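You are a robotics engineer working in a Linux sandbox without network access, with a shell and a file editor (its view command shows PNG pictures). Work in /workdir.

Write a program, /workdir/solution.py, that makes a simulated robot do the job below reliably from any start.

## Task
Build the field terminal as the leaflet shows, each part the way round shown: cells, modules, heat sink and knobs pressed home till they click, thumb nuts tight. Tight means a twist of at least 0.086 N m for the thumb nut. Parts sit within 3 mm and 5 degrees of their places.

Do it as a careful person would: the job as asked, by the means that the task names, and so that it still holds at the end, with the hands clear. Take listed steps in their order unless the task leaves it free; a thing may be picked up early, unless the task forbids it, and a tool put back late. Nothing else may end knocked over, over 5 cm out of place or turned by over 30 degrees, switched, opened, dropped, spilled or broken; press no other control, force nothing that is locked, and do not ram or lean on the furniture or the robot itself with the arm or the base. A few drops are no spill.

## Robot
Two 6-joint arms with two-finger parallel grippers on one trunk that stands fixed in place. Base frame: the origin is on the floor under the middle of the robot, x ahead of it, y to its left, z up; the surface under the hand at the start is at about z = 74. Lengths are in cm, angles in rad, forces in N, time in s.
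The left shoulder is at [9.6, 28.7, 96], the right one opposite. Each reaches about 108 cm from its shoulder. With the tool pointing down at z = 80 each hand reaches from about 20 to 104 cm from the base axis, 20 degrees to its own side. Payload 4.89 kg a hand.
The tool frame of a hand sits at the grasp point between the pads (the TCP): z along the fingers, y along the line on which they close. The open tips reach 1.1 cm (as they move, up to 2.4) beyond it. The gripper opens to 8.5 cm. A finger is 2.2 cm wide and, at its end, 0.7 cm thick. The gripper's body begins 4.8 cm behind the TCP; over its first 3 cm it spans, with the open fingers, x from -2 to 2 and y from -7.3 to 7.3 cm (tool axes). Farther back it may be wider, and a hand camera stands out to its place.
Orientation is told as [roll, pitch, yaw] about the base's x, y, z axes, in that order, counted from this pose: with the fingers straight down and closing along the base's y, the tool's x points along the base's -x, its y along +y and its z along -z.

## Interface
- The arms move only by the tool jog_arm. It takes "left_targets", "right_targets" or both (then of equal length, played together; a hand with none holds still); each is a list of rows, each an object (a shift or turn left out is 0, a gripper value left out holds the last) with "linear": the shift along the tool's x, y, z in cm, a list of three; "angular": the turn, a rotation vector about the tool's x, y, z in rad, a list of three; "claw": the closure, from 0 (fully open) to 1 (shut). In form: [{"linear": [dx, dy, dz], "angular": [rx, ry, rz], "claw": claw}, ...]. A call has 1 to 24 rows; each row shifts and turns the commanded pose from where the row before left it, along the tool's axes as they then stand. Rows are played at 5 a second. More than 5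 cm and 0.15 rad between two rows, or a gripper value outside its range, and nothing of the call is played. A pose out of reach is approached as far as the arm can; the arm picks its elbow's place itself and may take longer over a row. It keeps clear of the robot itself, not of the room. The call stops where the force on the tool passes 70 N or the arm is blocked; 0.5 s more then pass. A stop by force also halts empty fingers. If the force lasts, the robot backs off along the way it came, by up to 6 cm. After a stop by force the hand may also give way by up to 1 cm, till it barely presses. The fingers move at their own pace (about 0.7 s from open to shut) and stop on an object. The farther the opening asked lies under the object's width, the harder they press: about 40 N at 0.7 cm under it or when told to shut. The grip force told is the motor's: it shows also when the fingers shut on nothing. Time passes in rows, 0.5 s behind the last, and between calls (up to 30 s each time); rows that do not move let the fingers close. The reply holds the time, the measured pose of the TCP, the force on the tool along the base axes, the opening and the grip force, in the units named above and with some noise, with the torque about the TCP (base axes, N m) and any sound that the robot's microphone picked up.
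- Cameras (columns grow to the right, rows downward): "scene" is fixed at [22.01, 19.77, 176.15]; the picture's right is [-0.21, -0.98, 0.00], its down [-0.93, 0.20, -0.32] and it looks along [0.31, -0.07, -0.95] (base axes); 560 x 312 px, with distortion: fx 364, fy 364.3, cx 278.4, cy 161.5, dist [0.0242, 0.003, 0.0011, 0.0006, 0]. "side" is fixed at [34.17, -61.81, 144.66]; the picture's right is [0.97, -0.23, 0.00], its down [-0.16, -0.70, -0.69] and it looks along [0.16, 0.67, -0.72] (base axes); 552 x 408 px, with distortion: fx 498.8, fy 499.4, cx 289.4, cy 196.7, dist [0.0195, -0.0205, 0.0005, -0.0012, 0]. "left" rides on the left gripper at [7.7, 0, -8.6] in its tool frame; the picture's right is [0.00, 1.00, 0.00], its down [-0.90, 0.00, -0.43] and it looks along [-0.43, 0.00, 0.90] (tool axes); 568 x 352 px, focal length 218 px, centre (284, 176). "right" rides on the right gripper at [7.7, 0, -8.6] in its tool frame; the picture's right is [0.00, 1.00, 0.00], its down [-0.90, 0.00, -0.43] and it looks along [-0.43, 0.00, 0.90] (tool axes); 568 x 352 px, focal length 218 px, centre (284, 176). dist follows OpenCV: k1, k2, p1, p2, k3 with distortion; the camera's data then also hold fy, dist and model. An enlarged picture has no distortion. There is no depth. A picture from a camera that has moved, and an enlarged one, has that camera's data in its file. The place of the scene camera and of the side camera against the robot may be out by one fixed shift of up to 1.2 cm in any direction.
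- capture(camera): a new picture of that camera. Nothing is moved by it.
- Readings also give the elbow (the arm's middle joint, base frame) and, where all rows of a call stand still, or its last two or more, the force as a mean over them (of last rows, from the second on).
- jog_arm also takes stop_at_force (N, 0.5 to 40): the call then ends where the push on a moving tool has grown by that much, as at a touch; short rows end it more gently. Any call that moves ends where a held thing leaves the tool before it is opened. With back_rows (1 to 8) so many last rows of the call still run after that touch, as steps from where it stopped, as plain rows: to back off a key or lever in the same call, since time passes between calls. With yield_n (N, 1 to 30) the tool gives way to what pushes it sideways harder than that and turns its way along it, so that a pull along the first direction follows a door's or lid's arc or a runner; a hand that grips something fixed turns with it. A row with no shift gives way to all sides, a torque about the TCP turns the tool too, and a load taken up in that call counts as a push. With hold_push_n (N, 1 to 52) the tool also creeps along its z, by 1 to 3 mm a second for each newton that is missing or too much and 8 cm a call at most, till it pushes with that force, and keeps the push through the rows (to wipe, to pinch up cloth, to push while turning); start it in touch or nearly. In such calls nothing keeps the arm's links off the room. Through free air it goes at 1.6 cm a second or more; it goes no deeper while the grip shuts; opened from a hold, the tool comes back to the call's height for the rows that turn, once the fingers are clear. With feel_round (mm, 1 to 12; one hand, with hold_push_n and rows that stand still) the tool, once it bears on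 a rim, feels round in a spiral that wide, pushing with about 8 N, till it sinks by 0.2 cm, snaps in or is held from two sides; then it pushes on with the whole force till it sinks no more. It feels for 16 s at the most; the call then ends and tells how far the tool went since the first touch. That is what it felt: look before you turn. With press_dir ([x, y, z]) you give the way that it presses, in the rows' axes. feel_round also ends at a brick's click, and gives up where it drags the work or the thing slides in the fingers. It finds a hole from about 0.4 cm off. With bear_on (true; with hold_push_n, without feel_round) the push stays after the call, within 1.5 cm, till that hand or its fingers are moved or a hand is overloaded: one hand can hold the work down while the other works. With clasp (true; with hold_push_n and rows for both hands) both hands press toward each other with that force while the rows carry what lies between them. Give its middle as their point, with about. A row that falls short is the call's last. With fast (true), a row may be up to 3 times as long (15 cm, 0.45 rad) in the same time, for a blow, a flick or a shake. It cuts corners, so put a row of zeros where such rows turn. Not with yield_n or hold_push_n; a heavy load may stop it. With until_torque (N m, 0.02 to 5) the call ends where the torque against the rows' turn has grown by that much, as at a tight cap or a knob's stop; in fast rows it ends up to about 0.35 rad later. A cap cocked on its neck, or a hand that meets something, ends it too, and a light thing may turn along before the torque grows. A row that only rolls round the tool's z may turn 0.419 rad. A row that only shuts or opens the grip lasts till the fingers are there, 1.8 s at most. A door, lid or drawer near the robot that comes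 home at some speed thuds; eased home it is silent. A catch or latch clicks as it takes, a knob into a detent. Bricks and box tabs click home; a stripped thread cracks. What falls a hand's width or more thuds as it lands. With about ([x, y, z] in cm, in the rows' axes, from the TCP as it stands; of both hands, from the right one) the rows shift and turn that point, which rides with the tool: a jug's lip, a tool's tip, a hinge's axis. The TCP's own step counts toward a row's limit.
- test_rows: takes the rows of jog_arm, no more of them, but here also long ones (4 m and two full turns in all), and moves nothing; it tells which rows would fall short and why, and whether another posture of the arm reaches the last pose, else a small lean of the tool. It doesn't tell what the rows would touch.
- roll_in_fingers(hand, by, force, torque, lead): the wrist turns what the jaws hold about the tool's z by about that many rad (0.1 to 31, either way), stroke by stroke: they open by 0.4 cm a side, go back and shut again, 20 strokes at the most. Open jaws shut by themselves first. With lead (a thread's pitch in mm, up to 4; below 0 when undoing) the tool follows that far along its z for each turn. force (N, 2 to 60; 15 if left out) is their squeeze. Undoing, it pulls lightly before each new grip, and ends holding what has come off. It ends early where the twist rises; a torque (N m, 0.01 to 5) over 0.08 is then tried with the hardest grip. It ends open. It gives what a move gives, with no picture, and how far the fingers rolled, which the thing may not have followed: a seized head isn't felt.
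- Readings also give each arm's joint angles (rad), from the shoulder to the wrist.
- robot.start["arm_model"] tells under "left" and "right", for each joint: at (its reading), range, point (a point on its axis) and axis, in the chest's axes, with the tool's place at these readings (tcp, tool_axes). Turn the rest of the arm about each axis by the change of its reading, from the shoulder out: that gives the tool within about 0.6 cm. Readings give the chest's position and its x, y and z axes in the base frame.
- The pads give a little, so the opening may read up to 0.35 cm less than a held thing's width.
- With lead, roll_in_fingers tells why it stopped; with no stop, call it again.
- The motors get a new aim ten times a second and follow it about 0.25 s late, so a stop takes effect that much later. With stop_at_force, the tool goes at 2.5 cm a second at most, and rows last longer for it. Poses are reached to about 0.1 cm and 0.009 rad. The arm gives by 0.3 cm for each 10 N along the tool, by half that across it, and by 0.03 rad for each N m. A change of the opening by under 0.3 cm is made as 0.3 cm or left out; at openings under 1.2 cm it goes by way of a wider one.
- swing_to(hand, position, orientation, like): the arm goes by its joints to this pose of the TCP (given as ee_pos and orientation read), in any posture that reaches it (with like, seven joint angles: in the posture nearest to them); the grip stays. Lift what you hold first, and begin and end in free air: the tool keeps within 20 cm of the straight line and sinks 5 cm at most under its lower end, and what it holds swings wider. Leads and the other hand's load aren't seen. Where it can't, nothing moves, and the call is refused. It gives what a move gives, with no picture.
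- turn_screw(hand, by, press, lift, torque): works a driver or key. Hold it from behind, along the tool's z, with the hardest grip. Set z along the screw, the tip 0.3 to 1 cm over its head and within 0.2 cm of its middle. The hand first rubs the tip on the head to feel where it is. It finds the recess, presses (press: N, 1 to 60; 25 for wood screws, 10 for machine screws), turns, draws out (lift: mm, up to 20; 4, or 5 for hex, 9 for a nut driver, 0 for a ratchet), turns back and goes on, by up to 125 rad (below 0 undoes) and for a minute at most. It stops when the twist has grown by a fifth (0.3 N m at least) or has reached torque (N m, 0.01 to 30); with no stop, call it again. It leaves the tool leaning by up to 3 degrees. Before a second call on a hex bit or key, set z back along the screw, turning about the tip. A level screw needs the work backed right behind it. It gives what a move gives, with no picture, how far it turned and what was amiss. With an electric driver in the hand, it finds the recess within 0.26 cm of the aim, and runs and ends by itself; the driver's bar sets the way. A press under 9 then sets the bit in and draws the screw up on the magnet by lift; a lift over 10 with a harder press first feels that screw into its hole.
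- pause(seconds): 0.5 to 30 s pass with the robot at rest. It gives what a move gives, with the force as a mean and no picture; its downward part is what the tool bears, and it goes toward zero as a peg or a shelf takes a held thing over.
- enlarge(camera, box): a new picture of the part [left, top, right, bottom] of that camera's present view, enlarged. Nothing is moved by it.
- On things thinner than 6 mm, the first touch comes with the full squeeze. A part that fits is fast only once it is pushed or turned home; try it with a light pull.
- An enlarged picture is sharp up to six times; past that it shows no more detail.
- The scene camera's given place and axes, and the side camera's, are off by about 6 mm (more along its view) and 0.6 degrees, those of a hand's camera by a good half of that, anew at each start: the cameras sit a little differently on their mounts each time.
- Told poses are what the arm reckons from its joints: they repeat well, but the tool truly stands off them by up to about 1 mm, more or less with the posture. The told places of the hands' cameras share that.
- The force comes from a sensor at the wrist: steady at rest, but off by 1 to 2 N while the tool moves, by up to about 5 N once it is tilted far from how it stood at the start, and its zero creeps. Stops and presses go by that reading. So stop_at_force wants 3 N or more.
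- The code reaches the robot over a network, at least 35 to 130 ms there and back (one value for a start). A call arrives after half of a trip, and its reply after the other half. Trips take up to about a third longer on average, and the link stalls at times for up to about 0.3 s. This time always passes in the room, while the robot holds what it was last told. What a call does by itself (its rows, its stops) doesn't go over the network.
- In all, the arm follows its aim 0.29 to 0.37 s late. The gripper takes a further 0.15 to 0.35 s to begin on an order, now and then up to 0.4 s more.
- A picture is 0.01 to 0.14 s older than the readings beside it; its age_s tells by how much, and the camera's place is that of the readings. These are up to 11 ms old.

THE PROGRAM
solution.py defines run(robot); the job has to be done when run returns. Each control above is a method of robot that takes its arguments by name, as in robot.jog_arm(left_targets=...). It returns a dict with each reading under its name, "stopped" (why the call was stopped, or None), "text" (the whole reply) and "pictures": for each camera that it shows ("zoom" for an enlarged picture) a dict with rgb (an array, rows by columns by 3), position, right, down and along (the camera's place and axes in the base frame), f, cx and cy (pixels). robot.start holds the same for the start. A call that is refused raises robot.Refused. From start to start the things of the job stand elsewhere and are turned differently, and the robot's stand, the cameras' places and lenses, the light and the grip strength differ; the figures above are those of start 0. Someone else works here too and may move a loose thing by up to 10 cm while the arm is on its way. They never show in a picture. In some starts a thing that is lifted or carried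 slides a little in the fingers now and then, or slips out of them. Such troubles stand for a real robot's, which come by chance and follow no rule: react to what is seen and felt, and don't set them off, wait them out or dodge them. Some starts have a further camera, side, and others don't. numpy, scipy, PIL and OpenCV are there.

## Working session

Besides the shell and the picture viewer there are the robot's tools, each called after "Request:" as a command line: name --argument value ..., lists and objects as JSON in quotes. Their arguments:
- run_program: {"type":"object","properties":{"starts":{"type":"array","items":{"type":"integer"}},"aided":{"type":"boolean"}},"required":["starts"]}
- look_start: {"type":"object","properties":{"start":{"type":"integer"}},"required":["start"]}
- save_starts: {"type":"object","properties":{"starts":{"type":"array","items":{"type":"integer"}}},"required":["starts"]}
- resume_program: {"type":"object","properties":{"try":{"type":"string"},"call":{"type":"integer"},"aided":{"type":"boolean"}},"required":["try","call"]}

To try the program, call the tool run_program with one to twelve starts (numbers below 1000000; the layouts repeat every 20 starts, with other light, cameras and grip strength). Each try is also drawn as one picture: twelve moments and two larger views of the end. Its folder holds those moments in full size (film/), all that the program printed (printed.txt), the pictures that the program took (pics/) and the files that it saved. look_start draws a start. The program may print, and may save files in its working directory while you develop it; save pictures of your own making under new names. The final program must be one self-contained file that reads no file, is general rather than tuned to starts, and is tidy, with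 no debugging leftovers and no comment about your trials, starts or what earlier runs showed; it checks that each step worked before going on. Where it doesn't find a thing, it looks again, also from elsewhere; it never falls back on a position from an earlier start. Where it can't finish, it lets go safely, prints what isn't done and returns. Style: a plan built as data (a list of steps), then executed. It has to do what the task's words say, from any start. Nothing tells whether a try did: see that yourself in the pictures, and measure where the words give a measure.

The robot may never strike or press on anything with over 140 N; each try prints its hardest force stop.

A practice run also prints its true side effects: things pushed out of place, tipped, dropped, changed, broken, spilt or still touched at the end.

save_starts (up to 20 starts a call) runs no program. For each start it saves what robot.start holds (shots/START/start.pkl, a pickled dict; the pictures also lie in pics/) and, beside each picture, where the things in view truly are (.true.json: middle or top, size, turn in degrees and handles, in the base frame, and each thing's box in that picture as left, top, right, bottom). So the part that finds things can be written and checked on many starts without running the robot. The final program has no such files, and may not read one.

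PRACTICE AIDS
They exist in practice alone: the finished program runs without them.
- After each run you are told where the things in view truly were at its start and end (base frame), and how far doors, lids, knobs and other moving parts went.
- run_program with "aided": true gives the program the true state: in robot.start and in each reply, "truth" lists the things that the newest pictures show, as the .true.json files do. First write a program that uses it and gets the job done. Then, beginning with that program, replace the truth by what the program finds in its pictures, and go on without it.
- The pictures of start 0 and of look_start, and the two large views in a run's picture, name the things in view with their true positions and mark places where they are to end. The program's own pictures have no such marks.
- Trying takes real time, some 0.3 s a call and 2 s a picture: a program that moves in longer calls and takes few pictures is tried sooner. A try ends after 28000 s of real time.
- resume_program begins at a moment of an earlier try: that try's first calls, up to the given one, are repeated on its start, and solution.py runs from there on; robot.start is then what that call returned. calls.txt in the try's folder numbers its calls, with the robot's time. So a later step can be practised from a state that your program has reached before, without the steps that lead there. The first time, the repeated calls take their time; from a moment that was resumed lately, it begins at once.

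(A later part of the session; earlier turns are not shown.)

```bash
cd /workdir; sed -n 331,600p dev/p8_job.py; cat dev/x_rec.py dev/x_drop.py dev/replay.py
```

```text
    def put_down(self):
        """Sets the part down where there is room, as upright as the tool can hold it."""
        hand, bench = self.hand, self.bench
        load, kind = hand.load, hand.load.kind
        self.lift()
        place, up = bench.open_place(kind, hand), (DOWN @ load.pose)[:3, 2]
        pitch = np.clip(-np.arctan2(up[0], up[2]), -0.87, 0.87)
        tools = []
        for swing in (0, 1, -1, 2, -2, 3, -3, 4):
            tool = tool_at(0, 0, 0, hand.yaw_of(hand.aim) + swing * TURN / 8, pitch)
            corners = kind.corners(tool @ load.pose)
            tools.append(shift(*(place - np.r_[corners.mean(0)[:2], corners[:, 2].min()])) @ tool)
        tool = max(tools, key=lambda tool: (hand.reaches(raised(tool, 7)) and hand.wrist_spare(tool) > 0.4,
                                            min(bench.clearance([tool], load.grip.width + 1.4), 2)))
        self.go(raised(tool, CARRY - TABLE))
        if hand.feel(raised(tool, 1.8)):
            hand.feel(raised(tool, -0.6), 5, 0.15)
        pose = hand.part()
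        note('  put down', pose[:3, 3], tilt(pose), pitch)
        if hand.holding() and tilt(pose) < 0.2 and not kind.lift:
            bench.enter(Spot(kind, on_table(*pose[:2, 3], heading(pose)), URGENT, sure=True))
        else:
            bench.enter(Spot(kind, pose, URGENT))
        hand.load = None
        hand.fingers(min(load.grip.width + 1.4, FULL_OPEN))
        self.lift()

    def let_go(self):
        """Puts down whatever is held, or notes where it was lost, and takes the hand up."""
        hand = self.hand
        if hand.holding():
            self.put_down()
        elif hand.load:
            self.bench.enter(Spot(hand.load.kind, hand.part(), URGENT))
            hand.load = None
        self.lift()

    def fetch(self, step):
        """Ends holding the part in a grip with which it can be fitted."""
        for _ in range(7):
            if self.hand.holding() and (self.hand.load.tries or self.in_guides(step)):
                return
            self.let_go()
            self.pick(step.kind)
        raise Stuck(f'the {step.name} could not be gripped well')

    # Fitting a part

    def misfit(self, step, pose):
        """How far a part is from its place: sideways, upward and by the angle."""
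        kind, middle = step.kind, shift(*step.kind.middle)
        off = inv(self.bench.case @ shift(*step.seat) @ middle) @ pose @ middle
        slant = abs(np.arcsin(off[2, 0])) if kind is CELL else tilt(off)
        return np.hypot(*off[:2, 3]), off[2, 3], max(slant, abs(wrap(heading(off), kind.period)) if kind.period else 0)

    def in_guides(self, step):
        aside, above, angle = self.misfit(step, self.hand.part())
        return aside < 0.4 and above < step.inside and angle < 0.15

    def seat_for(self, step):
        """The part's pose in the case, turned about its own axis as suits the hand."""
        hand, bench, load = self.hand, self.bench, self.hand.load
        base = shift(*step.seat) @ shift(*step.kind.middle) @ turn(x=step.roll) @ shift(*-step.kind.middle)
        own = 0.0 if step.kind.period else heading(DOWN @ load.pose)

        def merit(seat):
            tool = bench.case @ seat @ inv(load.pose)
            gap = bench.clearance([raised(tool, 6)], hand.opening)
            return min(gap, 1.5) + min(hand.wrist_spare(tool), 0.4) * 5 + 0.1 * hand.wrist_spare(tool)

        return max((base @ turn(z=own + angle) for angle in step.turns), key=merit)

    def approach(self, step):
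        """Brings the part over its seat. Returns the seat, and a view each of the case and the seat from the way there."""
        hand, bench, load = self.hand, self.bench, self.hand.load
        self.lift()
        for _ in range(3):
            seat = self.seat_for(step)
            tool = bench.case @ seat @ inv(load.pose)
            self.go(self.lookout(raised(tool, CARRY - TABLE - step.seat[2] - 9), hand.opening))
            views = [self.case_view()]
            if self.measure_case(views):
                if step.pin:
                    views.append(hand.look(step.kind.corners(bench.case @ seat, 0.3)))
                self.go(raised(bench.case @ seat @ inv(load.pose), CARRY - TABLE - step.seat[2]))
                return seat, views
            self.search_case()
        raise Trouble('the case is not to be seen')

    def pin_offset(self, step, views):
        """How far the pin that takes the part stands from where the case's pose puts it."""
        hand, bench = self.hand, self.bench
        solids = pin(*step.seat[:2], step.pin, step.seat[2] + 0.1, step.seat[2] + step.entry)
        around = [(PLATE.solids, bench.case @ shift(z=RIM + 0.05))]
        views[-1].clutter.append((step.kind.solids, hand.part()))
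        pose, share = fit(views, solids, bench.case, (0.1, 0.1, 0.05, 0, 0, 0), ((0.15, 0.1), (0.08, 0.05)), 0.05, around)
        note('  pin', six(inv(bench.case) @ pose), share)
        return pose @ inv(bench.case) if share > 0.5 else np.eye(4)

    def align(self, goal):
        """Brings the part to this pose. The joints stick a little, so the hand comes in
        the same way each time and corrects its aim by what it missed the time before."""
        hand, load = self.hand, self.hand.load
        aim = goal @ inv(load.pose)
        side = 0.35 * unit(np.cross((0, 0, 1), aim[:3, 3] - hand.base))
        for gain in (1.0, 0.8, 0.7, 0.7, 0.7):
            above = raised(aim, 0.6)
            aside = shift(*side) @ above @ turn(0.015, 0.015, 0.015)
            if not hand.play(hand.line(hand.aim, aside, 1.0) + [aside, above, above, raised(aim, 0.3), aim], rest=2):
                raise Trouble(f'the {hand.side} arm was stopped: {hand.stopped}')
            pose = hand.part()
            miss = (load.kind.corners(pose) - load.kind.corners(goal))[:, :2]
            if np.linalg.norm(miss, axis=1).max() < 0.04 + 0.002 * load.kind.look.radius:
                break
            aim = aim @ load.pose @ twist(gain * np.r_[(inv(pose) @ goal)[:3, 3], rotvec(inv(pose) @ goal)]) @ inv(load.pose)
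        note('  align', (pose - goal)[:3, 3], rotvec(pose @ inv(goal)))

    def push(self, force):
        hand = self.hand
        hand.play([], rest=6, hold_push_n=force, press_dir=(-hand.aim[2, :3]).round(4).tolist())

    def back_out(self, step):
        hand = self.hand
        hand.move(raised(hand.aim, step.entry + 1.0 - self.misfit(step, hand.part())[1]), stride=0.5, rest=0)

    def insert(self, step):
        """Lowers the part into its guides."""
        hand, bench, load = self.hand, self.bench, self.hand.load
        load.tries -= 1
        seat, earlier = self.approach(step)
        for dx, dy in NUDGES:
            if not hand.feel(raised(bench.case @ seat @ inv(load.pose), step.entry + 1.6), rest=2):
                raise Trouble(f'the {step.name} was stopped on its way down: {hand.stopped}')
            view = hand.holding() and self.measure_load(1.3 if step.pin else 0.7)
            if not view:
                load.tries = 0
                raise Trouble(f'the {step.name} is not in the fingers as it should be')
            if not self.measure_case([self.case_view()] + earlier[:1]):
                raise Trouble('the case is not where it was')
            target = shift(dx, dy) @ bench.case @ seat
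            if step.pin:
                target = self.pin_offset(step, earlier[1:] + [view]) @ target
            earlier = []
            self.align(raised(target, step.entry + 0.3))
            hand.feel(raised(hand.aim, -step.entry - 0.6), 5, 0.12)
            note('  touch', (hand.part() - target)[:3, 3], hand.force)
            if hand.holding() and (step.finish == 'lay' or not self.in_guides(step)):
                self.push(8)
                note('  push', (hand.part() - target)[:3, 3], hand.force)
            if not hand.holding():
                raise Trouble(f'the {step.name} left the fingers')
            if self.in_guides(step) or self.clicked():
                return
            self.back_out(step)
        raise Trouble(f'the {step.name} does not go in')

    def clicked(self):
        return any('snap' in sound or 'click' in sound for sound in self.sounds)

    def lay(self, step):
        self.release(0.4)

    def click(self, step):
        """Presses the part, harder and harder, till it is heard to click."""
        for force in (15, 25, 35, 45):
            if not self.clicked():
                self.push(force)
                note('  push', force, self.misfit(step, self.hand.part())[1], self.hand.force)
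        if not self.clicked():
            self.back_out(step)
            raise Trouble(f'the {step.name} does not click')
        self.release(0.8 if step.pin else 0.4)

    def screw(self, step):
        """Runs the nut down its stud and makes sure that it stands up to the twist."""
        hand, bench, load = self.hand, self.bench, self.hand.load
        for _ in range(7):
            hand.read(hand.call('roll_in_fingers', hand=hand.side, by=25, force=15, torque=TIGHT, lead=0.8))
            hand.aim, stiff = hand.pose, hand.stopped
            if hand.opening < 1.0:
                raise Trouble(f'the {step.name} came off its stud')
            guess = shift(*hand.part()[:3, 3])
            pose, share = fit([hand.look(NUT.corners(guess, 1.0))], NUT.solids, guess, (0.5, 0.5, 0.1, 0, 0, 0),
                              COARSE, 0.08, bench.scene())
            note('  rolled', stiff, six(inv(guess) @ pose), share, 'height', pose[2, 3] - TABLE, guess[2, 3] - TABLE)
            pose = pose if share > 0.5 else guess
            hand.move(tool_at(*pose[:2, 3], pose[2, 3] + load.grip.pose()[2, 3], hand.yaw_of(hand.pose)), stride=0.5)
            load.pose = inv(hand.pose) @ pose
            if stiff and self.resists():
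                return self.release(0.8)
        raise Stuck(f'the {step.name} does not come tight')

    def resists(self):
        hand = self.hand
        if hand.yaw_of(hand.aim) - hand.wrist_middle(hand.aim[:3, 3]) < -2.4:
            hand.move(hand.aim @ turn(z=-1.0))
        hand.fingers(0.0)
        stopped = not hand.play([hand.aim @ turn(z=0.03 * k) for k in range(1, 17)], rest=0, until_torque=TIGHT)
        note('  twist', stopped, hand.opening)
        hand.fingers(hand.load.grip.width + 0.8)
        return stopped

    def release(self, gap):
        hand = self.hand
        width, hand.load = hand.load.grip.width, None
        hand.fingers(width + gap)
        hand.move(hand.aim @ shift(z=-2.5), stride=0.7, rest=0)
        self.lift()

    def inspect(self, step):
        """Checks by sight that the part sits in its place."""
        hand, bench, kind = self.hand, self.bench, step.kind

        def in_place(pose, slack):
            return (np.abs(self.misfit(step, pose)) < slack * np.array([0.25, 0.25, 0.07])).all()

        self.go(self.lookout(raised(hand.aim, -9), hand.opening))
        self.measure_case([self.case_view()], [(kind.solids, bench.case @ shift(*step.seat))])
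        seat = bench.case @ shift(*step.seat)
        pose, share = fit([hand.look(kind.corners(seat, 0.8))], kind.solids, seat, freedom(kind, 0.3, 0.1, 0.05, 0.05),
                          FINE, 0.08, bench.scene())
        note('  seated', six(inv(seat) @ pose), share)
        if share > 0.55 and in_place(pose, 1):
            return
        spot, felt = self.search(kind, seat[:3, 3]), step.finish != 'lay'
        if in_place(spot.pose, 2.5 if felt else 1) if spot else felt:
            return
        bench.enter(spot or Spot(kind, seat, URGENT))
        self.sounds.clear()
        raise Trouble(f'the {step.name} is not in its place')

    def do(self, step):
        self.sounds.clear()
        for _ in range(9):
            try:
                note('=====', step.name)
                self.fetch(step)
                if not self.in_guides(step):
                    self.insert(step)
                {'lay': self.lay, 'click': self.click, 'screw': self.screw}[step.finish](step)
                self.inspect(step)
                return self.bench.add(step)
            except Trouble as trouble:
                note('TROUBLE', str(trouble))
        raise Stuck(f'the {step.name} could not be fitted')

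    def withdraw(self):
        for _ in range(3):
            try:
                self.let_go()
                return self.go(self.hand.rest)
            except Trouble as trouble:
                print(f'While clearing the hands: {trouble}.')


def run(robot):
    job = Job(robot)
    try:
        job.prepare()
        for step in PLAN:
            job.do(step)
    except (Trouble, Stuck) as reason:
        print(f'Stopped: {reason}.')
    job.withdraw()
    left_over = [step.name for step in PLAN if step not in job.bench.done]
    print('Not done: ' + ', '.join(left_over) if left_over else 'The terminal is built.')
import pickle, time, traceback
class Recorder:
    def __init__(self, robot):
        self.robot, self.start, self.Refused, self.log = robot, robot.start, robot.Refused, []
        self.n = 0; self.t = 0
    def __getattr__(self, name):
        def call(**k):
            r = getattr(self.robot, name)(**k); self.n += 1; self.t = r.get('time_s', self.t)
            s = dict(r); s['pictures'] = {c: {**p, 'rgb': cv2.imencode('.png', p['rgb'])[1]} for c, p in r.get('pictures', {}).items()}
            self.log.append((name, k, s))
            if r['stopped'] and not any(w in r['stopped'] for w in ('as far along','twist at the','torque grew')): note('   STOP', r['stopped'][:120])
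            if r.get('heard'): note('   HEARD', r['heard'])
            return r
        return call
    def save(self):
        s = {k: v for k, v in self.start.items() if k != 'pictures'}
        pickle.dump((s, self.log), open('log.pkl', 'wb'))
REC = None; OUT = open('notes.txt', 'w')
np.set_printoptions(precision=2, suppress=True, linewidth=200)
def note(*a):
    print(f'[{REC.n} {REC.t:.0f}s]' if REC else '', *[round(float(v), 2) if isinstance(v, (float, np.floating)) else v[:17] if isinstance(v, str) and ('as far along' in v or 'twist at' in v) else v for v in a], file=OUT, flush=True)
def six(p): return np.r_[p[:3, 3], rotvec(p)]
def note_stock(bench):
    for kind, n in bench.wanted().items(): note(kind.name, [(round(float(s.score), 2), *s.pose[:2, 3].round(1).tolist()) for s in bench.candidates(kind)[:n + 1]])
_run = run
def run(robot):
    global REC
    REC = Recorder(robot)
    try: _run(REC)
    except Exception: print(traceback.format_exc()[-900:])
    finally: REC.save()
# practice only: lets parts fall on purpose during a carry, and leaves the nuts loose
_move = Hand.move; DROPPED = set(); STEP = [None]; RNG = [None]
_do = Job.do
def do(self, step):
    STEP[0] = step; RNG[0] = RNG[0] or np.random.default_rng(int(abs(self.bench.case[0, 3]) * 1000))
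    try: _do(self, step)
    except Stuck as e:
        note('GAVE UP', str(e)); self.withdraw(); self.bench.done.append(step)
Job.do = do
_approach = Job.approach
def approach(self, step):
    rng, hand, bench = RNG[0], self.hand, self.bench
    if step.name not in DROPPED and rng.random() < DROP_RATE:
        DROPPED.add(step.name); self.lift()
        tool = bench.case @ self.seat_for(step) @ inv(hand.load.pose)
        goal = raised(shift(*rng.uniform(-3, 3, 2)) @ tool, CARRY - TABLE - step.seat[2] + 0.5)
        poses = hand.line(hand.aim, goal, 2.2); k = max(int(len(poses) * rng.uniform(0.35, 1.0)) - 2, 1)
        tip = rng.choice([0, 0, 0.4, 0.7]) * (not step.kind.large) * rng.choice([-1, 1])
        first = raised(poses[k - 1], 2 * abs(tip)) @ turn(y=tip)
        self.go(first)
        hand.play([shift(*(p - poses[k - 1])[:3, 3]) @ first for p in poses[k:k + 3]] or [first], hand.opening + 1.5, rest=3)
        note('DROPPED', hand.pose[:3, 3], tip)
        raise Trouble('dropped on purpose')
    return _approach(self, step)
Job.approach = approach
DROP_RATE = 0.6
def screw(self, step): self.release(0.8)
Job.screw = screw
_inspect = Job.inspect
Job.inspect = lambda self, step: None if step.finish == 'screw' else _inspect(self, step)
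"replays a logged run through the program that made it; stop(n) hands over the job at call n"
import sys,pickle,cv2,numpy as np,os,types
class Halt(BaseException): pass
def replay(run,until=10**9,hook=None):
    src=open(f'/workdir/runs/{run}/solution.py').read(); a=src.index('import pickle, time, traceback'); b=src.find('# practice only')
    src=src[:a]+(src[b:] if b>0 else '')
    M=types.ModuleType('sol'); sys.modules['sol']=M; G=M.__dict__; G['note']=G['note_stock']=lambda *a:None; G['six']=lambda p:np.zeros(6); exec(compile(src,'sol','exec'),G)
    start,L=pickle.load(open(f'/workdir/runs/{run}/log.pkl','rb'))
    class Fake:
        Refused=KeyError; n=0
        def __init__(s): s.start=start
        def __getattr__(s,name):
            def call(**k):
                if s.n>=until: raise Halt
                nm,kk,r=L[s.n]; s.n+=1; assert nm==name,(s.n,nm,name)
                r=dict(r); r['pictures']={c:{**p,'rgb':cv2.imdecode(p['rgb'],1),'n':s.n} for c,p in r['pictures'].items()}; return r
            return call
    V=G['View']; vi=V.__init__; J=[]; ji=G['Job'].__init__; F=Fake()
    def init(s,p,*a): vi(s,p,*a); s.n=p['n']; s.opening=J[0].hand.opening
    def jinit(s,r): ji(s,r); J.append(s)
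    V.__init__=init; G['Job'].__init__=jinit
    if hook: hook(G,F,J,L)
    try: G['run'](F)
    except Halt: pass
    except Exception as e: print('ended',F.n,repr(e)[:200])
    return J[0],G,L
```

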